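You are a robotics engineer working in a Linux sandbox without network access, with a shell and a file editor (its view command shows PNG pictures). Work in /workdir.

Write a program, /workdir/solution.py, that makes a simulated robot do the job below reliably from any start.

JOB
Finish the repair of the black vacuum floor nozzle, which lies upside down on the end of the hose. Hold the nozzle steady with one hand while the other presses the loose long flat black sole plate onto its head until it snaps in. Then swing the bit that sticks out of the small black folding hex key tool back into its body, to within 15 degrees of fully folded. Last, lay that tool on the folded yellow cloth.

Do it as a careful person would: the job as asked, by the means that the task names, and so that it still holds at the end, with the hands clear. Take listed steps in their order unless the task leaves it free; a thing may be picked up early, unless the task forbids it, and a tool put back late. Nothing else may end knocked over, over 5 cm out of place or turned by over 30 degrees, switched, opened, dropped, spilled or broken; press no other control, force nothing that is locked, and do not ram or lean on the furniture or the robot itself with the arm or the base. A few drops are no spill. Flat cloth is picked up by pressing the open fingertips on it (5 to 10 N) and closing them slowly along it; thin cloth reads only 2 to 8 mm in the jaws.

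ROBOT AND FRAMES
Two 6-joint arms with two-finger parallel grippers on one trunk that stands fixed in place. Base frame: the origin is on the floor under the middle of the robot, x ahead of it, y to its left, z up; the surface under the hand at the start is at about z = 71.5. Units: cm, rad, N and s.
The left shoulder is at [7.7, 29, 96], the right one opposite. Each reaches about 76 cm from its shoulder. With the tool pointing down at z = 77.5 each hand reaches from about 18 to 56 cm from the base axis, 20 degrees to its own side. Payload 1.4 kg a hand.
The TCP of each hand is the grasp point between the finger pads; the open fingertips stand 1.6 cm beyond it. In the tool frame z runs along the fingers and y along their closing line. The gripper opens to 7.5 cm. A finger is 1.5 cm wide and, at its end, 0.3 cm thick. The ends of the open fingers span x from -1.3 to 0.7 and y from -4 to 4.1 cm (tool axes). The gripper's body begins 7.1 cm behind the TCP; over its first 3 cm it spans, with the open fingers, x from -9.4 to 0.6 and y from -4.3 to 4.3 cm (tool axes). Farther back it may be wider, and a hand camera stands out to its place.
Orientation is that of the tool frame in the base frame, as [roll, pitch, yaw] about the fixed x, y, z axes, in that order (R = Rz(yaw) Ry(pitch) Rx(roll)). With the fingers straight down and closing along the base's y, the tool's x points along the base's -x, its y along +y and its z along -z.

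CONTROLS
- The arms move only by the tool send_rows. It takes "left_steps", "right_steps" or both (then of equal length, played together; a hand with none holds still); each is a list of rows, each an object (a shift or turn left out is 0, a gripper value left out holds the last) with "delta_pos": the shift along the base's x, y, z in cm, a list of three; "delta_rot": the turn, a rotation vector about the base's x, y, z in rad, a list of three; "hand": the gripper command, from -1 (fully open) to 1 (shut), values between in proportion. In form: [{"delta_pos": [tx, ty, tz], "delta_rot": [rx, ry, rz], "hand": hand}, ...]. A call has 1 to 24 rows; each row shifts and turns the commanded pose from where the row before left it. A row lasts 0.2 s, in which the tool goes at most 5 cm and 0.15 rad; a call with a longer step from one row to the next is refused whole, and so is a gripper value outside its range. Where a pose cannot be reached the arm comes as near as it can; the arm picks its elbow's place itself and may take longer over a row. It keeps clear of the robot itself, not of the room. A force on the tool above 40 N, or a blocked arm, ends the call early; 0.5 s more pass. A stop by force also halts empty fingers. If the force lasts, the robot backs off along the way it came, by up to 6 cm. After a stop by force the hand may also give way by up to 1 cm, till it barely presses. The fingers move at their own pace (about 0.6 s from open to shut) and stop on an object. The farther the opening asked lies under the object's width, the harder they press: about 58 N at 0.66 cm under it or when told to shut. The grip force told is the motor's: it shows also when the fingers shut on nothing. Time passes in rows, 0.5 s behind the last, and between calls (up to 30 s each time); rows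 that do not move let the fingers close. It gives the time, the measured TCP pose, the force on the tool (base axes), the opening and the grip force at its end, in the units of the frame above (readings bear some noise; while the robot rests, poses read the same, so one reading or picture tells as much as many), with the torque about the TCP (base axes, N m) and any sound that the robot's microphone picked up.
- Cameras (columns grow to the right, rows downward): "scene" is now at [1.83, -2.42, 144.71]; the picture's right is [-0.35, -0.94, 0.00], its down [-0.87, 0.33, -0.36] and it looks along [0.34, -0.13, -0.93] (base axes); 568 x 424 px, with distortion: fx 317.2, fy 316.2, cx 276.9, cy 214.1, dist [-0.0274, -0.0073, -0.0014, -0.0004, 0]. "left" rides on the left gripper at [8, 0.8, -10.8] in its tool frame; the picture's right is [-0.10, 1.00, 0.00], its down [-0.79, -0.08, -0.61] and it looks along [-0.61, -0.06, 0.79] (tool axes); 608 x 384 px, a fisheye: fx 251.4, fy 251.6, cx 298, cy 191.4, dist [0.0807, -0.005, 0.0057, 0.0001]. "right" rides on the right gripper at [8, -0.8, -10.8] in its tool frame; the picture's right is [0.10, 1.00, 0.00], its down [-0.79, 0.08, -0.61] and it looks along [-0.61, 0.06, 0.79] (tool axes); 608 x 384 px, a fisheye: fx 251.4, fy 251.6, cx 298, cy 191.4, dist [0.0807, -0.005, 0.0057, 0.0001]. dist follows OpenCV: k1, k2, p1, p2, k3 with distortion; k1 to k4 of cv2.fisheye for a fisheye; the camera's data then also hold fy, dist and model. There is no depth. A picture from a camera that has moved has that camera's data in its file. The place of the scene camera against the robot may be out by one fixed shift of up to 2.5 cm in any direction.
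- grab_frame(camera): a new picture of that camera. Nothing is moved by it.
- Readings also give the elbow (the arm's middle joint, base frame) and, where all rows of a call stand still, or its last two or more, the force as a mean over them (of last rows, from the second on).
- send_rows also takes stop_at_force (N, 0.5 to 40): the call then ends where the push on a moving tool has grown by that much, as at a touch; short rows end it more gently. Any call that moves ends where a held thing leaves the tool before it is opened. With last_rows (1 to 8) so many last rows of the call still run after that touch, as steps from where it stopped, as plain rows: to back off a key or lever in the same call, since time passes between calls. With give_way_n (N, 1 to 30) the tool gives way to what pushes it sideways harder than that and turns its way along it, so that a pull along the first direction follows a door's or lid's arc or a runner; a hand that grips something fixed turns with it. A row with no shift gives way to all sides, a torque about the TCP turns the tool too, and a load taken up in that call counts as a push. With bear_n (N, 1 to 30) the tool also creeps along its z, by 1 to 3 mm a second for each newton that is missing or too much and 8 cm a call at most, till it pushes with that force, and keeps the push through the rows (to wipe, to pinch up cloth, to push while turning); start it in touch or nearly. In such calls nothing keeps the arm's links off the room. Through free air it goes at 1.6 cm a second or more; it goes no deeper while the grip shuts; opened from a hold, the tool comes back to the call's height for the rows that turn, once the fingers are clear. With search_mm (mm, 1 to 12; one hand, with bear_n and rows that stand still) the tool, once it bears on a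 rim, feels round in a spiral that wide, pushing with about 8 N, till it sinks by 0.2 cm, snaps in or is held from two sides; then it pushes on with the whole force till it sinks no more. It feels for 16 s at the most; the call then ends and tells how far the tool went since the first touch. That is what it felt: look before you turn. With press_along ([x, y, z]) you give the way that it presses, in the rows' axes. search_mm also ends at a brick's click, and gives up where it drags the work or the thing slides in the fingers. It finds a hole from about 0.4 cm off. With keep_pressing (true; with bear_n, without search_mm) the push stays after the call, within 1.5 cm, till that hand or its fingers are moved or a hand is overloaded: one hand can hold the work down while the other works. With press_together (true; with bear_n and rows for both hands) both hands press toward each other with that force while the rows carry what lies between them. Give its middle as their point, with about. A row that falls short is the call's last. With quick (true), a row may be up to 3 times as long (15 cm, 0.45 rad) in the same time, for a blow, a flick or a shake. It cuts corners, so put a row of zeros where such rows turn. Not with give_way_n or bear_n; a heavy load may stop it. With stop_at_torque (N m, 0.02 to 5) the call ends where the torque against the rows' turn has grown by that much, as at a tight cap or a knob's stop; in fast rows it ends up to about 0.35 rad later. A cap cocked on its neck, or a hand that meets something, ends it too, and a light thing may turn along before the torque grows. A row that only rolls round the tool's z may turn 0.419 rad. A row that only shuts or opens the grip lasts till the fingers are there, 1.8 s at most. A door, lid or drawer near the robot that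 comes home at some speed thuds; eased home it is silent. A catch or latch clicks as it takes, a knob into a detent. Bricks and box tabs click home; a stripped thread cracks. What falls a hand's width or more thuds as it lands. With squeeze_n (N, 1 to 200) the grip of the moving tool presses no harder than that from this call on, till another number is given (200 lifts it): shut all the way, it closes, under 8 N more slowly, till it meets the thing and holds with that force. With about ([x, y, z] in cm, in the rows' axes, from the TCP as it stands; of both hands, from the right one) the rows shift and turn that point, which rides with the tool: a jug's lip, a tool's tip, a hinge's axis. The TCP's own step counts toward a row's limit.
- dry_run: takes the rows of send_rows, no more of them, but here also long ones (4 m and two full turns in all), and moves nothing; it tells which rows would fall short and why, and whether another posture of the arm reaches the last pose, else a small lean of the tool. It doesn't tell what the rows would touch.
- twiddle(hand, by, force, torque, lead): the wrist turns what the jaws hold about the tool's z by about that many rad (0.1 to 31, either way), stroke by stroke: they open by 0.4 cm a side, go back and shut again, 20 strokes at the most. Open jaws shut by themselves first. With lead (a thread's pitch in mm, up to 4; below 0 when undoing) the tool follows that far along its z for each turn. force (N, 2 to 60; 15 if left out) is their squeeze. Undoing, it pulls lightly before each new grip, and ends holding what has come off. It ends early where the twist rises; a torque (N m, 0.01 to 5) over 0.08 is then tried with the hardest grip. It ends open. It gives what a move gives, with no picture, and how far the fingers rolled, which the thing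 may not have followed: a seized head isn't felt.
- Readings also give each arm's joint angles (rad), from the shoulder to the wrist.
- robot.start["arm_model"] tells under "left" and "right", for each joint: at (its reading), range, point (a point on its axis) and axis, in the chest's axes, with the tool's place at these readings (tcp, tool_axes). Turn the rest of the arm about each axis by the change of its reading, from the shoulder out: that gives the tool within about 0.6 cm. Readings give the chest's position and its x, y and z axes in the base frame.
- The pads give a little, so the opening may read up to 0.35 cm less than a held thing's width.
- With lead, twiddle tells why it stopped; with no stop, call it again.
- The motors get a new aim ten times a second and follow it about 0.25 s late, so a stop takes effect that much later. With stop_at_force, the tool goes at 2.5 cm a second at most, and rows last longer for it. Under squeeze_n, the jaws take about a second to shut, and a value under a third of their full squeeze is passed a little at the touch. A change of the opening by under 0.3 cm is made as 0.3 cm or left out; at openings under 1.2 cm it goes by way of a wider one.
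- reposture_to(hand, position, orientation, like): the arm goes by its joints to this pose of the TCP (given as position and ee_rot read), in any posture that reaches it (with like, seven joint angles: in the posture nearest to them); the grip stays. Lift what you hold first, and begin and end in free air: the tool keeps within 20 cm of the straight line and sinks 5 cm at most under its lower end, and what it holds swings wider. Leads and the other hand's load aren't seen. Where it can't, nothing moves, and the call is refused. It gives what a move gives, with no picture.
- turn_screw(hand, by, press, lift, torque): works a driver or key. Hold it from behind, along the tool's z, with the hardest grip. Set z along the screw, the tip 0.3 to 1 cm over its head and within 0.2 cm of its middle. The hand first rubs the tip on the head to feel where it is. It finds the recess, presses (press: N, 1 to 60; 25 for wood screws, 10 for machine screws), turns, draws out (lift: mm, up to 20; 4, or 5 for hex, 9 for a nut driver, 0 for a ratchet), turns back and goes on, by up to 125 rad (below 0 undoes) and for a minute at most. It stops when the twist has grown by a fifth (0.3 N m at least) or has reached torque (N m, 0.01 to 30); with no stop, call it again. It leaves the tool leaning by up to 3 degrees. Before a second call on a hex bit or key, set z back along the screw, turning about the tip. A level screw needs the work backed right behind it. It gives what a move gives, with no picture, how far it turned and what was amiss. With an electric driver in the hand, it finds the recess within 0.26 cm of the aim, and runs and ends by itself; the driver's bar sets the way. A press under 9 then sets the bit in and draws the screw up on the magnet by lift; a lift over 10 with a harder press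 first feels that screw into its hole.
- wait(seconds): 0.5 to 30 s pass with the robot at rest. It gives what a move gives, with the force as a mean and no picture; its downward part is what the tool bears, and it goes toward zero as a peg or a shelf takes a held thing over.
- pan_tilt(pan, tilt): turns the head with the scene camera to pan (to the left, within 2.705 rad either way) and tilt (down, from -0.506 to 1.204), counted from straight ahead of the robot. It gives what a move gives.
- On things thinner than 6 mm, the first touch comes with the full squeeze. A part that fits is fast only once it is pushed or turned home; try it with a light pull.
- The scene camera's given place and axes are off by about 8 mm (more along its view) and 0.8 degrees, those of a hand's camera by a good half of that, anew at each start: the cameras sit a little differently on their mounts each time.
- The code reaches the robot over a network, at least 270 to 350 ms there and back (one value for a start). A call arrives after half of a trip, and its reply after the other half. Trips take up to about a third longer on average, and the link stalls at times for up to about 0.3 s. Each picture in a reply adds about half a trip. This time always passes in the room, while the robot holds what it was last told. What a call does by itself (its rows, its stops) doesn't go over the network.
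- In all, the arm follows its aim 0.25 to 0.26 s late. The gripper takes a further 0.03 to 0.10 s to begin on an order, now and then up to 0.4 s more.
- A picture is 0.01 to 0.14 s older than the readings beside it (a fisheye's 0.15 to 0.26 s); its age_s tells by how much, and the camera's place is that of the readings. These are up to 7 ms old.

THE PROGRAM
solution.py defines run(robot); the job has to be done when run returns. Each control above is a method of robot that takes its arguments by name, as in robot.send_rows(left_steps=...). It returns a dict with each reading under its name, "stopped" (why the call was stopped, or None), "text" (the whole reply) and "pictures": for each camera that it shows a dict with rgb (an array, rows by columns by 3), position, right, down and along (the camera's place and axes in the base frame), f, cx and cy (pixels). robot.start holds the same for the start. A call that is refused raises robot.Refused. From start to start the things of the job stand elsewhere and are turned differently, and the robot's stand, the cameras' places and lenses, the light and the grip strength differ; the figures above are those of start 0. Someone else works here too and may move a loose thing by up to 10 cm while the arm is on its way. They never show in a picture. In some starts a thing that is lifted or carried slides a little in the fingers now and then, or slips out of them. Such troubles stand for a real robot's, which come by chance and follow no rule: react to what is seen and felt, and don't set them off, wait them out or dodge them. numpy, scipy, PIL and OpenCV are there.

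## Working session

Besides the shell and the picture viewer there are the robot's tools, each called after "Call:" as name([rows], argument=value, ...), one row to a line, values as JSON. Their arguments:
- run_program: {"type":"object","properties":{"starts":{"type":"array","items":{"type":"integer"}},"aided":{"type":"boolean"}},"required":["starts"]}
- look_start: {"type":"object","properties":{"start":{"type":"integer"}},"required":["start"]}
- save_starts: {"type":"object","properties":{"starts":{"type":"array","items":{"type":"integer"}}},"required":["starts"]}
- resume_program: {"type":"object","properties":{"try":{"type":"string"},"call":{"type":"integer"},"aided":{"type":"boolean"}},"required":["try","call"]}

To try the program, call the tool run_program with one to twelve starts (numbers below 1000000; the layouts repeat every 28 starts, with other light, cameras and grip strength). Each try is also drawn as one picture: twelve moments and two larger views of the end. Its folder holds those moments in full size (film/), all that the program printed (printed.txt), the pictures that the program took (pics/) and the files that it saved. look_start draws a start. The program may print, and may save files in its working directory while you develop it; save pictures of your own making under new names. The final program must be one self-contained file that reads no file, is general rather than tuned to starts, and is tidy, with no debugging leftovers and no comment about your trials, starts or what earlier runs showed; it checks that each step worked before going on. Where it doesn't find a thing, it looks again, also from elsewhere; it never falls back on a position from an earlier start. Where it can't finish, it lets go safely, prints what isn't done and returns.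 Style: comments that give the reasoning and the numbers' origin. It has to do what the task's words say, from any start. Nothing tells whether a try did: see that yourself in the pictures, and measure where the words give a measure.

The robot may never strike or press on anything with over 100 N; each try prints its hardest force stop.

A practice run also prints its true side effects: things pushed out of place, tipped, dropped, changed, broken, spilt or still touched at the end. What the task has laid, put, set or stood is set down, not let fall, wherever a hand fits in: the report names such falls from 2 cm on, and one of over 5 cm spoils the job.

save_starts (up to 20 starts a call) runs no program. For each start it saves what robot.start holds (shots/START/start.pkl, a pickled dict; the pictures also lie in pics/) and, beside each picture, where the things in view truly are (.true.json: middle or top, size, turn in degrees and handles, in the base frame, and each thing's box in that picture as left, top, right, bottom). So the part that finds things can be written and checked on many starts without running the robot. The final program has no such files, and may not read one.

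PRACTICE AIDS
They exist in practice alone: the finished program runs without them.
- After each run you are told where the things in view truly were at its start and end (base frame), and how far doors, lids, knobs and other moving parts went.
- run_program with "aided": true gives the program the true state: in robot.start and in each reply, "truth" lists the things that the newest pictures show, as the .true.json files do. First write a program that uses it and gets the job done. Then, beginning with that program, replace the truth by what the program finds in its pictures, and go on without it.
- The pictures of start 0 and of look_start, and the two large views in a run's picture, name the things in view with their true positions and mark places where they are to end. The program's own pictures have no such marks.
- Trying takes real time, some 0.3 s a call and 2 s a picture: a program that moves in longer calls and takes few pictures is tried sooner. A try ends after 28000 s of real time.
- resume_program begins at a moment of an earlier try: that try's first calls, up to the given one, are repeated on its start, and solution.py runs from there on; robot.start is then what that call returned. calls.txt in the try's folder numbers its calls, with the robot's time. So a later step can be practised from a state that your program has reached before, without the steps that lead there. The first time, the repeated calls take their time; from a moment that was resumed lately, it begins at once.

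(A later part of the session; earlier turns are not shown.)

Call:
run_program(starts=[71002,71016,71019,71015,71007], aided=true)

```text
start 71002: the program ran to its end; ended at 233 s after 146 calls; force stops 0; side effects: none; picture: runs/071_start71002/film.png
truly, at the start (base frame, cm): vacuum floor nozzle middle [41.7, -1.5, 73.5], turned 105.0 degrees; nozzle head middle [50.2, 2.9, 72.8], turned to 0.0 degrees (shut -14.0, open 14.0); fold-out cross-head bit middle [53.1, -14.3, 72.5], turned to 178.0 degrees (shut 0.0, open 180.0); folding hex key tool middle [50.6, -18.9, 72.6], turned -26.0 degrees; folded cleaning cloth middle [36.1, -27.6, 72.5], turned -135.0 degrees; vacuum hose handle middle [27.3, -13.0, 73.4], turned 105.0 degrees; six millimetre hex key middle [50.3, -21.1, 72.7], turned to 0.0 degrees (shut 0.0, open 180.0); far nozzle wheel middle [47.9, -4.0, 74.4], turned to 0.0 degrees (shut 0.0, open 360.0); near nozzle wheel middle [42.9, 3.4, 74.4], turned to 0.0 degrees (shut 0.0, open 360.0); steel parts dish middle [40.7, -44.2, 72.3], turned -131.0 degrees; black hand vacuum plug middle [67.5, -32.2, 73.4], turned 110.0 degrees; nozzle sole plate middle [59.5, 11.4, 72.0], turned -135.0 degrees
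truly, at the end (base frame, cm): vacuum floor nozzle middle [41.7, -1.5, 73.5], turned 105.0 degrees; nozzle head middle [50.2, 2.9, 72.8], turned to 0.0 degrees (shut -14.0, open 14.0); fold-out cross-head bit middle [34.7, -28.3, 74.3], turned to 12.8 degrees (shut 0.0, open 180.0); folding hex key tool middle [36.1, -28.4, 74.6], turned 95.0 degrees; folded cleaning cloth middle [36.1, -27.6, 72.5], turned -135.0 degrees; two millimetre hex key middle [34.1, -29.5, 74.7], turned to 0.1 degrees (shut 0.0, open 180.0); three millimetre hex key middle [33.9, -27.6, 74.7], turned to 0.1 degrees (shut 0.0, open 180.0); five millimetre hex key middle [38.2, -28.6, 74.7], turned to 0.1 degrees (shut 0.0, open 180.0); steel parts dish middle [40.7, -44.2, 72.3], turned -131.0 degrees; six millimetre hex key middle [38.1, -27.7, 74.7], turned to 0.1 degrees (shut 0.0, open 180.0); vacuum hose handle middle [27.3, -13.0, 73.4], turned 105.0 degrees
truly, parts that move: nozzle head turns from -14 (shut) to 14 (open) degrees: 0 at the start, 0 to 0 on the way, 0 at the end; fold-out cross-head bit turns from 0 (shut) to 180 (open) degrees: 178 at the start, 12.6 to 178.9 on the way, 12.8 at the end; six millimetre hex key turns from 0 (shut) to 180 (open) degrees: 0 at the start, 0 to 0.1 on the way, 0.1 at the end; far nozzle wheel turns from 0 (shut) to 360 (open) degrees: 0 at the start, 0 to 0 on the way, 0 at the end; near nozzle wheel turns from 0 (shut) to 360 (open) degrees: 0 at the start, 0 to 0 on the way, 0 at the end; five millimetre hex key turns from 0 (shut) to 180 (open) degrees: 0 at the start, 0 to 0.1 on the way, 0.1 at the end; three millimetre hex key turns from 0 (shut) to 180 (open) degrees: 0 at the start, 0 to 0.1 on the way, 0.1 at the end; four millimetre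 hex key turns from 0 (shut) to 180 (open) degrees: 0 at the start, 0 to 0.1 on the way, 0.1 at the end
end tilt 1
laying the tool on the cloth: the right hand cannot reach [ 41. -21.  79.]
Done: the sole plate is snapped in, and the folded tool lies on the cloth.

start 71016: the program ran to its end; ended at 234 s after 144 calls; force stops 0; side effects: none; picture: runs/071_start71016/film.png
truly, at the start (base frame, cm): vacuum floor nozzle middle [35.5, -1.5, 73.5], turned 150.0 degrees; nozzle head middle [38.4, 7.6, 72.8], turned to 0.0 degrees (shut -14.0, open 14.0); fold-out cross-head bit middle [51.8, -1.5, 72.5], turned to 178.0 degrees (shut 0.0, open 180.0); folding hex key tool middle [51.6, -6.8, 72.6], turned 0.0 degrees; folded cleaning cloth middle [50.0, -24.0, 72.5], turned -90.0 degrees; near nozzle wheel middle [32.9, 2.7, 74.4], turned to 0.0 degrees (shut 0.0, open 360.0); vacuum hose handle middle [33.4, -19.9, 73.4], turned 150.0 degrees; far nozzle wheel middle [41.7, 1.0, 74.4], turned to 0.0 degrees (shut 0.0, open 360.0); nozzle sole plate middle [39.0, 20.1, 72.0], turned -90.0 degrees; hand vacuum dust cup middle [50.4, 25.8, 76.8], turned -95.0 degrees; hand vacuum switch middle [58.9, 25.0, 86.4], turned to -11.0 degrees (shut -11.0, open 11.0); clear-handled screwdriver middle [46.8, 31.1, 72.0], turned -99.0 degrees; fan speed knob middle [53.0, 39.4, 97.5], turned to 0.0 degrees (shut 0.0, open 100.0); silver hand vacuum middle [66.7, 24.3, 79.7], turned -95.0 degrees; fan front grille middle [54.5, 45.2, 87.0], turned -91.0 degrees; black-handled paint brush middle [46.0, 43.7, 72.1], turned -89.0 degrees
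truly, at the end (base frame, cm): vacuum floor nozzle middle [35.5, -1.5, 73.5], turned 150.0 degrees; nozzle head middle [38.4, 7.6, 72.8], turned to 0.0 degrees (shut -14.0, open 14.0); folding hex key tool middle [49.8, -24.1, 74.6], turned -88.0 degrees; folded cleaning cloth middle [50.0, -24.3, 72.5], turned -90.0 degrees; fan speed knob middle [53.0, 39.4, 97.5], turned to 0.0 degrees (shut 0.0, open 100.0); fan front grille middle [54.5, 45.2, 87.0], turned -91.0 degrees; black dusting brush attachment middle [43.2, 49.9, 73.4], turned -86.0 degrees; clear-handled screwdriver middle [46.8, 31.1, 72.0], turned -99.0 degrees; black-handled paint brush middle [46.0, 43.7, 72.1], turned -89.0 degrees; vacuum hose handle middle [33.4, -19.9, 73.4], turned 150.0 degrees; fan rotor middle [58.7, 45.2, 87.0], turned to -0.0 degrees (shut 0.0, open 360.0); six millimetre hex key middle [47.7, -24.8, 74.7], turned to 0.2 degrees (shut 0.0, open 180.0); five millimetre hex key middle [47.6, -23.9, 74.7], turned to 0.2 degrees (shut 0.0, open 180.0); four millimetre hex key middle [47.6, -23.3, 74.7], turned to 0.2 degrees (shut 0.0, open 180.0); nozzle sole plate middle [39.0, 20.1, 72.0], turned -90.0 degrees; yellow desk fan middle [60.2, 45.1, 86.2], turned -91.0 degrees
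truly, parts that move: nozzle head turns from -14 (shut) to 14 (open) degrees: 0 at the start, 0 to 0 on the way, 0 at the end; fold-out cross-head bit turns from 0 (shut) to 180 (open) degrees: 178 at the start, 12.6 to 179.9 on the way, 12.8 at the end; near nozzle wheel turns from 0 (shut) to 360 (open) degrees: 0 at the start, 0 to 0 on the way, 0 at the end; far nozzle wheel turns from 0 (shut) to 360 (open) degrees: 0 at the start, 0 to 0 on the way, 0 at the end; hand vacuum switch turns from -11 (shut) to 11 (open) degrees: -11 at the start, -11 to -11 on the way, -11 at the end; fan speed knob turns from 0 (shut) to 100 (open) degrees: 0 at the start, 0 to 0 on the way, 0 at the end; fan rotor turns from 0 (shut) to 360 (open) degrees: -0 at the start, -0 to -0 on the way, -0 at the end; four millimetre hex key turns from 0 (shut) to 180 (open) degrees: 0 at the start, 0 to 0.2 on the way, 0.2 at the end
end tilt 1
laying the tool on the cloth: the right hand cannot reach [ 52. -16.  79.]
Done: the sole plate is snapped in, and the folded tool lies on the cloth.

start 71019: the program ran to its end; ended at 352 s after 221 calls; force stops 0; side effects: none; picture: runs/071_start71019/film.png
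truly, at the start (base frame, cm): vacuum floor nozzle middle [41.7, -1.5, 73.5], turned 105.0 degrees; nozzle head middle [50.2, 2.9, 72.8], turned to 0.0 degrees (shut -14.0, open 14.0); fold-out cross-head bit middle [58.8, -12.8, 72.5], turned to 178.0 degrees (shut 0.0, open 180.0); folding hex key tool middle [54.7, -16.0, 72.6], turned -50.0 degrees; folded cleaning cloth middle [36.1, -27.6, 72.5], turned -135.0 degrees; vacuum hose handle middle [27.3, -13.0, 73.4], turned 105.0 degrees; six millimetre hex key middle [53.5, -17.9, 72.7], turned to 0.0 degrees (shut 0.0, open 180.0); far nozzle wheel middle [47.9, -4.0, 74.4], turned to 0.0 degrees (shut 0.0, open 360.0); steel parts dish middle [40.7, -44.2, 72.3], turned -131.0 degrees; near nozzle wheel middle [42.9, 3.4, 74.4], turned to 0.0 degrees (shut 0.0, open 360.0); black hand vacuum plug middle [67.5, -32.2, 73.4], turned 110.0 degrees
truly, at the end (base frame, cm): vacuum floor nozzle middle [41.7, -1.5, 73.5], turned 105.0 degrees; nozzle head middle [50.2, 2.9, 72.8], turned to 0.0 degrees (shut -14.0, open 14.0); fold-out cross-head bit middle [33.8, -28.1, 74.5], turned to 7.4 degrees (shut 0.0, open 180.0); folding hex key tool middle [35.2, -28.4, 74.6], turned 88.0 degrees; folded cleaning cloth middle [35.5, -28.1, 72.5], turned -134.0 degrees; two millimetre hex key middle [33.0, -29.2, 74.7], turned to 0.6 degrees (shut 0.0, open 180.0); three millimetre hex key middle [33.1, -27.4, 74.7], turned to 0.9 degrees (shut 0.0, open 180.0); five millimetre hex key middle [37.2, -28.7, 74.7], turned to 0.2 degrees (shut 0.0, open 180.0); six millimetre hex key middle [37.3, -27.8, 74.6], turned to 0.4 degrees (shut 0.0, open 180.0); steel parts dish middle [40.7, -44.2, 72.3], turned -131.0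 degrees; vacuum hose handle middle [27.3, -13.0, 73.4], turned 105.0 degrees
truly, parts that move: nozzle head turns from -14 (shut) to 14 (open) degrees: 0 at the start, 0 to 0 on the way, 0 at the end; fold-out cross-head bit turns from 0 (shut) to 180 (open) degrees: 178 at the start, 7 to 180 on the way, 7.4 at the end; six millimetre hex key turns from 0 (shut) to 180 (open) degrees: 0 at the start, 0 to 0.4 on the way, 0.4 at the end; far nozzle wheel turns from 0 (shut) to 360 (open) degrees: 0 at the start, 0 to 0 on the way, 0 at the end; near nozzle wheel turns from 0 (shut) to 360 (open) degrees: 0 at the start, 0 to 0 on the way, 0 at the end; four millimetre hex key turns from 0 (shut) to 180 (open) degrees: 0 at the start, 0 to 0.2 on the way, 0.2 at the end; five millimetre hex key turns from 0 (shut) to 180 (open) degrees: 0 at the start, 0 to 0.2 on the way, 0.2 at the end; two millimetre hex key turns from 0 (shut) to 180 (open) degrees: 0 at the start, 0 to 0.6 on the way, 0.6 at the end
drop 1.2 0 {'centre': [41.4, -21.2, 73.6], 'tilt': 35, 'yaw': 35.0}
end tilt 1
laying the tool on the cloth: dropped
laying the tool on the cloth: the right hand is held 0.9 cm off its goal
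laying the tool on the cloth: the hex key tool had fallen onto its side
Done: the sole plate is snapped in, and the folded tool lies on the cloth.

start 71015: the program ran to its end; ended at 224 s after 139 calls; force stops 0; side effects: none; picture: runs/071_start71015/film.png
truly, at the start (base frame, cm): vacuum floor nozzle middle [45.2, 2.1, 73.5], turned 105.0 degrees; nozzle head middle [53.7, 6.5, 72.8], turned to 0.0 degrees (shut -14.0, open 14.0); folding hex key tool middle [54.7, -12.9, 72.6], turned -51.0 degrees; folded cleaning cloth middle [39.6, -24.0, 72.5], turned -135.0 degrees; vacuum hose handle middle [30.8, -9.4, 73.4], turned 105.0 degrees; far nozzle wheel middle [51.4, -0.5, 74.4], turned to 0.0 degrees (shut 0.0, open 360.0); near nozzle wheel middle [46.4, 6.9, 74.4], turned to 0.0 degrees (shut 0.0, open 360.0); steel parts dish middle [44.2, -40.7, 72.3], turned -131.0 degrees
truly, at the end (base frame, cm): vacuum floor nozzle middle [45.2, 2.1, 73.5], turned 105.0 degrees; nozzle head middle [53.7, 6.5, 72.8], turned to 0.0 degrees (shut -14.0, open 14.0); folding hex key tool middle [38.8, -24.1, 74.6], turned -80.0 degrees; folded cleaning cloth middle [39.2, -24.3, 72.5], turned -134.0 degrees; six millimetre hex key middle [36.8, -25.0, 74.7], turned to 0.2 degrees (shut 0.0, open 180.0); five millimetre hex key middle [36.7, -24.1, 74.7], turned to 0.2 degrees (shut 0.0, open 180.0); steel parts dish middle [44.2, -40.7, 72.3], turned -131.0 degrees; four millimetre hex key middle [36.6, -23.5, 74.7], turned to 0.2 degrees (shut 0.0, open 180.0); plastic chip middle [15.2, -22.7, 71.6], turned -165.0 degrees; vacuum hose handle middle [30.8, -9.4, 73.4], turned 105.0 degrees
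truly, parts that move: nozzle head turns from -14 (shut) to 14 (open) degrees: 0 at the start, 0 to 0 on the way, 0 at the end; far nozzle wheel turns from 0 (shut) to 360 (open) degrees: 0 at the start, 0 to 0 on the way, 0 at the end; near nozzle wheel turns from 0 (shut) to 360 (open) degrees: 0 at the start, 0 to 0 on the way, 0 at the end; fold-out cross-head bit turns from 0 (shut) to 180 (open) degrees: 178 at the start, 11.7 to 180 on the way, 11.8 at the end; six millimetre hex key turns from 0 (shut) to 180 (open) degrees: 0 at the start, 0 to 0.2 on the way, 0.2 at the end; five millimetre hex key turns from 0 (shut) to 180 (open) degrees: 0 at the start, 0 to 0.2 on the way, 0.2 at the end; four millimetre hex key turns from 0 (shut) to 180 (open) degrees: 0 at the start, 0 to 0.2 on the way, 0.2 at the end; two millimetre hex key turns from 0 (shut) to 180 (open) degrees: 0 at the start, 0 to 0.1 on the way, 0.1 at the end
end tilt 1
laying the tool on the cloth: the right hand cannot reach [ 46. -18.  79.]
Done: the sole plate is snapped in, and the folded tool lies on the cloth.

start 71007: the program ran to its end; ended at 562 s after 340 calls; force stops 0; side effects: folding hex key tool was let fall 3 cm into its place; picture: runs/071_start71007/film.png
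truly, at the start (base frame, cm): vacuum floor nozzle middle [45.2, 2.1, 73.5], turned 105.0 degrees; nozzle head middle [53.7, 6.5, 72.8], turned to 0.0 degrees (shut -14.0, open 14.0); folding hex key tool middle [55.0, -11.9, 72.6], turned -49.0 degrees; folded cleaning cloth middle [39.6, -24.0, 72.5], turned -135.0 degrees; vacuum hose handle middle [30.8, -9.4, 73.4], turned 105.0 degrees; far nozzle wheel middle [51.4, -0.5, 74.4], turned to 0.0 degrees (shut 0.0, open 360.0); near nozzle wheel middle [46.4, 6.9, 74.4], turned to 0.0 degrees (shut 0.0, open 360.0); steel parts dish middle [44.2, -40.7, 72.3], turned -131.0 degrees
truly, at the end (base frame, cm): vacuum floor nozzle middle [45.2, 2.1, 73.5], turned 105.0 degrees; nozzle head middle [53.7, 6.5, 72.8], turned to 0.0 degrees (shut -14.0, open 14.0); folding hex key tool middle [47.1, -18.0, 73.6], turned -135.0 degrees; folded cleaning cloth middle [40.3, -23.9, 72.5], turned -135.0 degrees; steel parts dish middle [44.2, -40.7, 72.3], turned -131.0 degrees; vacuum hose handle middle [30.8, -9.4, 73.4], turned 105.0 degrees
truly, parts that move: nozzle head turns from -14 (shut) to 14 (open) degrees: 0 at the start, 0 to 0 on the way, 0 at the end; far nozzle wheel turns from 0 (shut) to 360 (open) degrees: 0 at the start, 0 to 0 on the way, 0 at the end; near nozzle wheel turns from 0 (shut) to 360 (open) degrees: 0 at the start, 0 to 0 on the way, 0 at the end; fold-out cross-head bit turns from 0 (shut) to 180 (open) degrees: 178 at the start, 8.1 to 180 on the way, 8.1 at the end; six millimetre hex key turns from 0 (shut) to 180 (open) degrees: 0 at the start, 0 to 0.4 on the way, 0.4 at the end; five millimetre hex key turns from 0 (shut) to 180 (open) degrees: 0 at the start, 0 to 0.4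 on the way, 0.4 at the end; four millimetre hex key turns from 0 (shut) to 180 (open) degrees: 0 at the start, 0 to 0.6 on the way, 0.6 at the end; two millimetre hex key turns from 0 (shut) to 180 (open) degrees: 0 at the start, 0 to 1 on the way, 1 at the end
drop 1.1 0 {'centre': [45.5, -18.2, 73.6], 'tilt': 35, 'yaw': -135.0}
end tilt 35
laying the tool on the cloth: dropped
laying the tool on the cloth: the hex key tool had fallen onto its side
folding the bit: the hex key tool had fallen onto its side
folding the bit: the hex key tool had fallen onto its side
folding the bit: the right hand is held 0.9 cm off its goal
folding the bit: the hex key tool had fallen onto its side
folding the bit: the right hand is held 0.9 cm off its goal
folding the bit: the hex key tool had fallen onto its side
folding the bit: the right hand is held 0.9 cm off its goal
folding the bit: the right hand is held 1.0 cm off its goal
Not done: folding the bit, laying the tool on the cloth.
```

```bash
cd /workdir; ls; ls runs | tail -20; md5sum /tmp/final_066.py solution.py; wc -l src/*.py; cat dev/final.sh; cat dev/mk2.sh
```

```text
__pycache__
dev
pics
runs
shots
solution.py
src
start0
tab.py
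view
067_start71012
067_start71013
067_start71014
067_start71015
067_start71016
067_start71017
067_start71018
067_start71019
068_start71002
068_start71015
068_start71016
068_start71017
068_start71019
069_start71017
070_start71017
071_start71002
071_start71007
071_start71015
071_start71016
071_start71019
fd192999b118995cf3633bf0a2cf9272  /tmp/final_066.py
d3c98808116262727da233717159d33e  solution.py
   89 src/10_base.py
  230 src/20_arm.py
   63 src/30_shapes.py
  341 src/40_vision.py
  120 src/50_find.py
  244 src/60_plate.py
  264 src/70_tool.py
   42 src/80_cloth.py
   42 src/90_run.py
 1435 total
#!/bin/bash
cd /workdir; cat src/*.py | grep -v '#D$' > solution.py; python3 -c "import ast;ast.parse(open('solution.py').read())"; wc -l solution.py
#!/bin/bash
cd /workdir; cat src/*.py "$@" > solution.py
```

```bash
cd /workdir; cat src/70_tool.py
```

```text
# ---------------------------------------------------------------- step 2: the bit

PIVOT, BIT = 3.3, 4.3  # the bit's hinge lies this far from the tool's middle; the bit's length
BRIDGE = 0.7  # height over the tool's middle of the flat back between its cheeks
TOOL_OPENING = 6.0  # 1 cm to spare on each side, yet narrow enough to fit in beside the nozzle
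CARRY = 4.3  # the tool's underside then clears the nozzle's head, and a slip is no hard fall
GRIP_HEIGHT = TIP - TOOL.height  # of the TCP over the tool's middle, with the fingertips on the table
FOLD_GRIP = Pose(np.array([-0.7, 0, GRIP_HEIGHT]), pointing(0, 32))  # from the tail, so that the hand can pitch far
FLIP_GRIP = Pose(np.array([-2.0, 0, GRIP_HEIGHT]), pointing(0, 42))
PLAIN_GRIPS = [Pose(GRIP_HEIGHT * UP, pointing(heading, tilt)) for tilt in (20, 30, 36) for heading in (0, 180)]


def can_hold(hand, grip, *places):
    """Whether the hand, with this grip, gets down to the tool at each of these places and up again."""
    return hand.reaches(*(place.hand(grip.p + height * UP, grip.R) for place in places for height in (CARRY + 1, 0)))


def topple(hand, tool, room):
    """Push over a tool that stands on one cheek, toward its roomier side.

    It tips once its top has gone 2 cm. That top edge rises as it goes, so the fingers rise too, or it would only slide.
    """
    side = max((1, -1), key=lambda side: room(tool.pose.at([(x, 4.5 * side, 0) for x in (-3, 0, 3)])).min())
    push = side * tool.pose.R[:, 1]
    height = TABLE + 2.6 + TIP - tool.pose.p[2]  # the fingertips pass over the cloth, and 1.5 under the tool's top
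    headings = (0, 180, hand.outward(tool.pose.p) - tool.pose.heading)  # best along it: the fingers' sides are steep
    start = first_in_reach(hand, (tool.hand((0, -2.8 * side, height), pointing(heading, tilt))
                                  for heading in headings for tilt in (10, 26, 38)),
                           lambda pose: (pose.shifted(3 * UP), pose, pose.shifted(4.5 * push + 1.5 * UP)))
    hand.shut(60)
    hand.travel(start.shifted(3 * UP), rest=0)
    hand.settle(start, within=0.3)
    hand.follow([hand.aim.shifted(push), hand.aim.shifted(4.5 * push + 1.5 * UP)], step=0.6)
    hand.rise(2)


def look_at_tool(hand, guess, room):
    """Sight the tool from above, x along the bit; gives it, whether the bit sticks out and whether it is overturned.

    Where the bit is faint, or the fingers or a dark thing could hide it, it looks again from another side.
    """
    hand.open(TOOL_OPENING)
    for swing in (0, 0, -40, 40):
        outward = Sighting(lying(*guess, hand.outward(guess) + swing), hand.twist, 0)
        aside = (0, 4, -4)[hand.rig.misses[TOOL.name] % 3]  # after a miss, another viewpoint
        hand.travel(stance(hand, outward, (-2, aside, 10), 0, (20, 30, 40, 50)))
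        view = hand.look()
        standing = view.find(STANDING, outward.pose, 13, hand.twist, least=0.55)
        if standing and not view.find(TOOL, outward.pose, 13, hand.twist, least=standing.score):  # the better fit tells
            note('standing', standing, 'hex key tool')  #D
            topple(hand, standing, room)
            raise Undone("the hex key tool had fallen onto its side")  # the knocks may have eased the bit out
        tool = sight(hand, view, TOOL, outward.pose, 13)
        guess = tool.pose.p
        contrasts, visible = zip(*(view.rod_contrast(tool, (4.5 * end, 0, 0), (6.8 * end, 0, 0)) for end in (1, -1)))
        sticks_out = max(contrasts) > 0.14  # bare wood gives under 0.1, the bit 0.2 (where it mirrors the wood) to 1
        note('tool', tool, 'hex key tool'); print('   bit', np.array(contrasts), visible, view.overturned(tool))  #D
        if max(contrasts) > 0.2 or max(contrasts) < 0.1 and all(visible):
            break
    return facing(tool, tool.pose.heading + 180 * np.argmax(contrasts)), sticks_out, view.overturned(tool)


def last_look(hand, tool, hover):
    """Check on the tool from just above it, which also takes out the errors of the hand's readings."""
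    hand.travel(hover)
    tool, = track(hand, hand.look(), [(TOOL, tool)])
    note('near', tool, 'hex key tool')  #D
    return tool


def grasp_tool(hand, tool, grip):
    """Take the tool by its cheeks, with the fingertips on the table; gives it as last seen, at the height felt."""
    tool = last_look(hand, tool, tool.hand(grip.p + 4.9 * UP, grip.R))
    hand.settle(tool.hand(grip.p + 2.6 * UP, grip.R), within=0.3)
    touching = hand.poise(tool.hand(*grip), 1.0, within=0.15)  # pictures tell the height only to 0.8 cm
    hand.go(hand.pressing(4, touching), step=1)
    felt = tool.pose.local(hand.pose.p)[2] - GRIP_HEIGHT
    print('   felt', tool.pose.local(hand.pose.p) - grip.p, hand.read('force'))  #D
    if abs(hand.shut(60) - 4.05) > 0.3:  # the tool is 4.1 wide
        raise Trouble(f"the jaws read {hand.width:.1f} cm on the hex key tool")
    return tool._replace(pose=tool.pose.shifted(felt * UP))


def carry_tool(hand, place, grip):
    """Lift the held tool and bring it over a place. Once it slides it may drop next, so then it must be taken anew."""
    gripped = hand.look()

    def check_hold():
        if hand.look().has_slid(gripped, grip):
            raise Slip("the hex key tool has slid in the fingers")

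    hand.rise(TABLE + CARRY + TOOL.height + GRIP_HEIGHT - hand.pose.p[2])
    check_hold()
    down = place.hand(*grip)
    hand.travel(down.shifted(UP * (hand.aim.p[2] - down.p[2])))
    hand.haven = down
    check_hold()


def set_down(hand, place, grip):
    """Lower the held tool till it bears lightly on what is under it, and let go."""
    touching = hand.poise(place.hand(*grip), 0.9, within=0.25)
    if hand.read("force")[2] < 5:  # else it bears already, as friction alone reads 3 at most here
        hand.go(hand.pressing(3, touching), step=0.7)
    bit('setdown')  #D
    hand.open(TOOL_OPENING)
    hand.rise(4.5)


def fold_way(spot):
    """Hand poses that fold the bit on the table and leave the tool lying flat at a spot.

    The bit swings in through the tool's underside. So the tool is stood nose down on the bit's
    tip, and is then led forward and down over that tip, which the table's friction holds.
    Flat on the table, the hinge is 0.95 over the tip: the bit is then 13 degrees from fully folded.
    """
    tip = np.array([PIVOT - BIT * np.cos(np.radians(13)), 0, 0.15 - TOOL.height])
    way = []
    for bit, body in ((85, 85), (98, 85), (112, 83), (126, 78), (140, 69), (155, 57), (166, 45), (166, 22), (167, 0)):
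        bit_axis, tool_axes = (turn([0, np.radians(slope), 0]) for slope in (bit, body))
        tool = Pose(tip - BIT * bit_axis[:, 0] - PIVOT * tool_axes[:, 0], tool_axes)
        way.append(spot.hand(*(tool @ FOLD_GRIP)))
    return way


def flip_way(spot):
    """Hand poses that right an overturned tool: stood on the bit's tip, it is led over that tip and pivots in the jaws.

    From just past upright on, the bit bears against its stop. The hand pitches back only as its body nears the table.
    """
    length = PIVOT + BIT - FLIP_GRIP.p[0]
    tip = np.array([-6, 0, 0.15 - TOOL.height])  # so the tip and the tool's last place are both near the spot
    way = []
    for body, tilt in ((97, -55), (107, -55), (117, -55), (127, -50), (137, -42), (147, -33),
                       (157, -24), (166, -15), (174, -5)):
        middle = tip - length * turn([0, np.radians(body), 0])[:, 0]
        way.append(spot.hand(middle - GRIP_HEIGHT * pointing(0, tilt + 42)[:, 2], pointing(0, tilt)))
    return way


# pushes: on the table at each pose of the way, firmer at first to make sure of the tip's hold.
Motion = namedtuple("Motion", "grip way pushes squeeze")
FOLD = Motion(FOLD_GRIP, fold_way, (6, 6, 5, 4, 3, 3, 3, 3, 3), 60)
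FLIP = Motion(FLIP_GRIP, flip_way, (4, 4, 3, 3, 3, 2, 2, 2, 2), 4)


def fold_spot(hand, tool, scene, rough, motion):
    """The roomiest place near the tool where the hand can make that motion.

    The hand can pitch so far only up to 49 cm from its shoulder, and heading 94 to 98 degrees off the line from there.
    """
    floor_room, head_room = (scene.room(rough, cloth_counts) for cloth_counts in (True, False))
    steps = np.arange(-22, 22.5)
    x, y, off = (values.ravel() for values in np.meshgrid(steps, steps, (94, 98, -94, -98)))
    places = tool.pose.p + np.c_[x, y, 0 * x]
    radial = (places - hand.points[0]).T
    headings = heading_of(radial) + off
    ahead = np.c_[np.cos(np.radians(headings)), np.sin(np.radians(headings)), 0 * x]
    fingers = np.minimum(floor_room(places + 2.5 * ahead), floor_room(places - 2.5 * ahead))  # open, they need 3.5
    body = np.minimum(head_room(places + 9 * ahead), head_room(places + 13 * ahead))  # it dips to 5 cm over the table
    tip = floor_room(places + (PIVOT + BIT) * ahead)
    radius = np.hypot(*radial[:2])
    merit = (np.minimum(fingers, 5.5) + 0.5 * np.minimum(body, 6) + 0.3 * np.minimum(tip, 2)
             + 0.3 * ahead @ tool.pose.R[:, 0] - 0.05 * np.hypot(x, y) - 0.2 * np.maximum(radius - 45, 0))
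    roomy = [k for k in np.argsort(-merit) if radius[k] < 49 and fingers[k] > 3.5]
    for k in roomy[:360:3]:
        spot = tool._replace(pose=lying(*places[k], headings[k]))
        way = motion.way(spot)
        if hand.reaches(spot.hand(*motion.grip).shifted(5 * UP), way[0].shifted(3 * UP), way[3], way[-1]):
            print('   spot', places[k], round(spot.pose.heading), off[k], np.array([fingers[k], body[k], tip[k], radius[k]]), roomy.index(k))  #D
            return spot
    raise Trouble("there is no room on the table to fold the bit")


def touch_bridge(hand, tool, force):
    """Press the shut fingertips on the middle of the tool's back; gives the aim at which they barely touch."""
    heading = hand.outward(tool.pose.p) - tool.pose.heading
    hover = stance(hand, tool, (0, 0, BRIDGE + TIP + 3), heading, (10, 18, 26, 32, 38, 45))
    tool = last_look(hand, tool, hover)
    touch = Pose(tool.pose.p + (BRIDGE + TIP) * UP, hover.R)
    hand.shut(60)
    touching = hand.poise(touch, 0.7)
    hand.go(hand.pressing(force, touching), step=1.2, rest=2)
    print('   bridge', hand.pose.p - touch.p, hand.read('force'))  #D
    if np.linalg.norm(hand.pose.p - touch.p) > 1.2:
        hand.go(touching.shifted(UP))
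        raise Trouble("the fingertips did not land on the hex key tool's back")
    return touching


def draw_nearer(hand, tool, room):
    """Drag a tool that lies too far out for any grip toward the shoulder, by the clearest way; gives its new place."""
    body = tool.pose.at([(x, 0, 0) for x in (-2.5, 0, 2.5, 5.5)])
    options = []
    for heading in hand.outward(tool.pose.p) + np.arange(135, 226, 15):
        for length in range(4, 21, 2):
            shift = length * yawed(heading)[:, 0]
            nearer = tool._replace(pose=tool.pose.shifted(shift * (length - 3) / length))  # 3 cm to spare
            if any(hand.solve(nearer.hand(*grip)) is not None for grip in PLAIN_GRIPS[:4]):
                tightest = min(room(body + share * shift).min() for share in (0.4, 0.7, 1))
                options.append((min(tightest, 4) - 0.1 * length, shift.tolist()))
                break
    if not options:
        raise Trouble("the hex key tool is out of reach")
    shift = np.array(max(options)[1])
    print('   drag', shift, max(options)[0])  #D
    touching = touch_bridge(hand, tool, 6)
    hand.follow([hand.pressing(6, touching.shifted(share * shift)) for share in (0.33, 0.66, 1)], step=0.8)
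    hand.go(touching.shifted(shift), rest=0)
    hand.rise(4)
    return tool.pose.p + shift


def lead_over_tip(hand, spot, motion):
    """Make one of those motions with a light push on the table, and let go of the tool as it lies."""
    way, pushes = motion.way(spot), motion.pushes
    hand.rise((way[0].p[2] + 2.5 - hand.pose.p[2]) / 2)  # so the bit's tip keeps 2 cm over the table as it swings down
    bit('high')  #D
    hand.travel(way[0].shifted(2.5 * UP), rest=0)
    bit('pitched')  #D
    hand.settle(way[0].shifted(1.4 * UP), within=0.2)  # a twist of 6 degrees moves the tip by up to 0.9
    lead = Pose(hand.aim.p - way[0].p - 1.4 * UP, hand.aim.R @ way[0].R.T)  # what sag and friction take up
    way = [Pose(pose.p + lead.p, lead.R @ pose.R) for pose in way]
    bit('start')  #D
    hand.go(hand.pressing(pushes[0], way[0]), step=0.8)
    print('   tip', hand.pose.p - way[0].p + lead.p, hand.read('force'), hand.aim.p - way[0].p)  #D
    if hand.pose.p[2] < way[0].p[2] - lead.p[2] - 1.5:  # this push alone takes a free hand down by over 2
        raise Trouble("the bit's tip does not meet the table")
    hand.follow([hand.pressing(push, pose) for push, pose in zip(pushes, way)], step=0.8, squeeze_n=motion.squeeze)
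    bit('flat')  #D
    hand.open(TOOL_OPENING)
    hand.rise(4.5)
    bit('released')  #D


def fold_bit(rig):
    """Fold the bit against the table, then press the tool flat on it."""
    hand = rig.right
    rough = survey(hand, TOOL, RIGHT_SIDE)
    scene = rig.scan(*AHEAD)
    place, room = rough.pose.p, scene.room(rough.pose, True)
    for _ in range(7):
        tool, sticks_out, overturned = look_at_tool(hand, place, room)
        if not sticks_out:
            hand.go(touch_bridge(hand, tool, 12), rest=0)
            bit('fingertip')  #D
            return
        motion = FLIP if overturned else FOLD
        grips = [grip for grip in [motion.grip] + PLAIN_GRIPS if can_hold(hand, grip, tool)]
        if not grips:
            place = draw_nearer(hand, tool, room)
            continue
        spot = fold_spot(hand, tool, scene, rough.pose, motion)
        grip = next((grip for grip in grips if can_hold(hand, grip, spot)), grips[0])
        tool = grasp_tool(hand, tool, grip)
        spot = tool._replace(pose=lying(*spot.pose.p[:2], tool.pose.p[2], spot.pose.heading))
        carry_tool(hand, spot, grip)
        if grip is motion.grip:
            lead_over_tip(hand, spot, motion)
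        else:  # here it can be taken from the tail
            set_down(hand, spot, grip)
        place = spot.pose.p
    raise Trouble("the bit still sticks out")
```

```bash
cd /workdir; cat src/80_cloth.py src/90_run.py; cat dev/r9.py; cat dev/r10.py
```

```text
# ---------------------------------------------------------------- step 3: onto the cloth

def on_cloth(hand, cloth, tool, grip):
    """The place for the tool in the middle of the cloth, turned so that the hand points away from its shoulder."""
    for swing in (0, 45, -45, 90, -90):
        heading = hand.outward(cloth.pose.p) + swing - heading_of(grip.R[:, 2])
        place = tool._replace(pose=lying(*cloth.pose.p[:2], TABLE + CLOTH.height + TOOL.height, heading))
        if can_hold(hand, grip, place):
            return place
    raise Trouble("the cloth is out of reach")


def lay_tool(rig):
    """Lay the tool in the middle of the cloth."""
    hand = rig.right
    cloth = survey(hand, CLOTH)
    rough = survey(hand, TOOL, RIGHT_SIDE)
    scene = rig.scan(*AHEAD)
    place = rough.pose.p
    for _ in range(5):
        tool, sticks_out, _ = look_at_tool(hand, place, scene.room(rough.pose, True))
        if sticks_out:
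            raise Undone("the bit sticks out again")
        if np.abs(cloth.pose.local(tool.pose.p)[:2]).max() < 3:  # all of it is then on the cloth
            return
        grip = next((grip for grip in PLAIN_GRIPS if can_hold(hand, grip, tool)), None)
        if grip is None:
            place = draw_nearer(hand, tool, scene.room(rough.pose, False))
            continue
        tool = grasp_tool(hand, tool, grip)
        for _ in range(3):  # the cloth may have been moved meanwhile
            goal = on_cloth(hand, cloth, tool, grip)
            carry_tool(hand, goal, grip)
            cloth = sight(hand, hand.look(), CLOTH, cloth.pose, 13)
            note('cloth', cloth, 'cloth')  #D
            if np.linalg.norm((cloth.pose.p - goal.pose.p)[:2]) < 3:
                break
        goal = goal._replace(pose=Pose(np.r_[cloth.pose.p[:2], goal.pose.p[2]], goal.pose.R))
        set_down(hand, goal, grip)
        place = goal.pose.p
    raise Trouble("the hex key tool does not lie on the cloth")

# ---------------------------------------------------------------- the job

def get_ready(rig):
    for arm in (rig.left, rig.right):
        calibrate(arm)


STEPS = [("checking the hands' cameras", get_ready), ("snapping the sole plate in", fit_plate),
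         ("folding the bit", fold_bit), ("laying the tool on the cloth", lay_tool)]
MAX_TROUBLES = 10


def clear_hands(rig):
    """Park both hands. A stop on the way out has backed the hand off, so another go may get through."""
    for arm in (rig.left, rig.right):
        for _ in range(3):
            try:
                park(arm)
                break
            except Trouble as trouble:
                print(f"parking the {arm.side} hand: {trouble}")


def run(robot):
    """Each step begins with clear hands and a fresh look, so after any trouble it can simply begin again."""
    rig = Rig(robot)
    clear_hands(rig)
    done = troubles = 0
    while done < len(STEPS) and troubles < MAX_TROUBLES:
        name, step = STEPS[done]
        try:
            step(rig)
            done += 1
        except Trouble as trouble:
            print(f"{name}: {trouble}")
            troubles += 1
            done -= isinstance(trouble, Undone)
        clear_hands(rig)
    if done < len(STEPS):
        print("Not done: " + ", ".join(name for name, _ in STEPS[done:]) + ".")
    else:
        print("Done: the sole plate is snapped in, and the folded tool lies on the cloth.")

def dev_run(robot):
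    """drop the folded tool on the cloth's edge once"""
    global carry_tool
    STEPS[1]=('skip',lambda rig:None)
    rng=np.random.default_rng(int(abs(robot.start['left_position'][0])*1000+abs(robot.start['right_position'][1])*37))
    real=carry_tool; left=[1]
    def carry(hand,place,grip):
        if sys._getframe(1).f_code.co_name!='lay_tool' or not left: return real(hand,place,grip)
        left.pop(); c=true_pose('cloth')
        ax=max((c.R@yawed(a)[:,0] for a in (0,90,180,270)),key=lambda a:a@(hand.pose.p-c.p))
        off=rng.uniform(0,1.3); skew=rng.choice([0,0,0,15,-15,40]); al=rng.uniform(-3,3)
        p=c.p+(7.5+off)*ax+al*np.cross(UP,ax)
        goal=facing(place._replace(pose=lying(*p[:2],place.pose.p[2],heading_of(ax)+90+skew)),(hand.pose@grip.inverse()).heading)
        real(hand,goal,grip); hand.open(6.5); hand.rise(3); hand.look()
        builtins.print('drop',round(off,1),skew,{k:TRUTH['folding hex key tool'][k] for k in('centre','tilt','yaw')})
        raise Slip('dropped')
    carry_tool=carry
    _run(robot)
    builtins.print('end tilt',TRUTH['folding hex key tool']['tilt'])

def dev_run(robot):
    STEPS[0]=('skip',lambda rig:None); STEPS[1]=('skip',lambda rig:None)
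    real=STEPS[2][1]; first=[1]
    STEPS[2]=('folding the bit',lambda rig: first.pop() if first else real(rig))
    _run(robot)
    builtins.print('end tilt',TRUTH['folding hex key tool']['tilt'])
```

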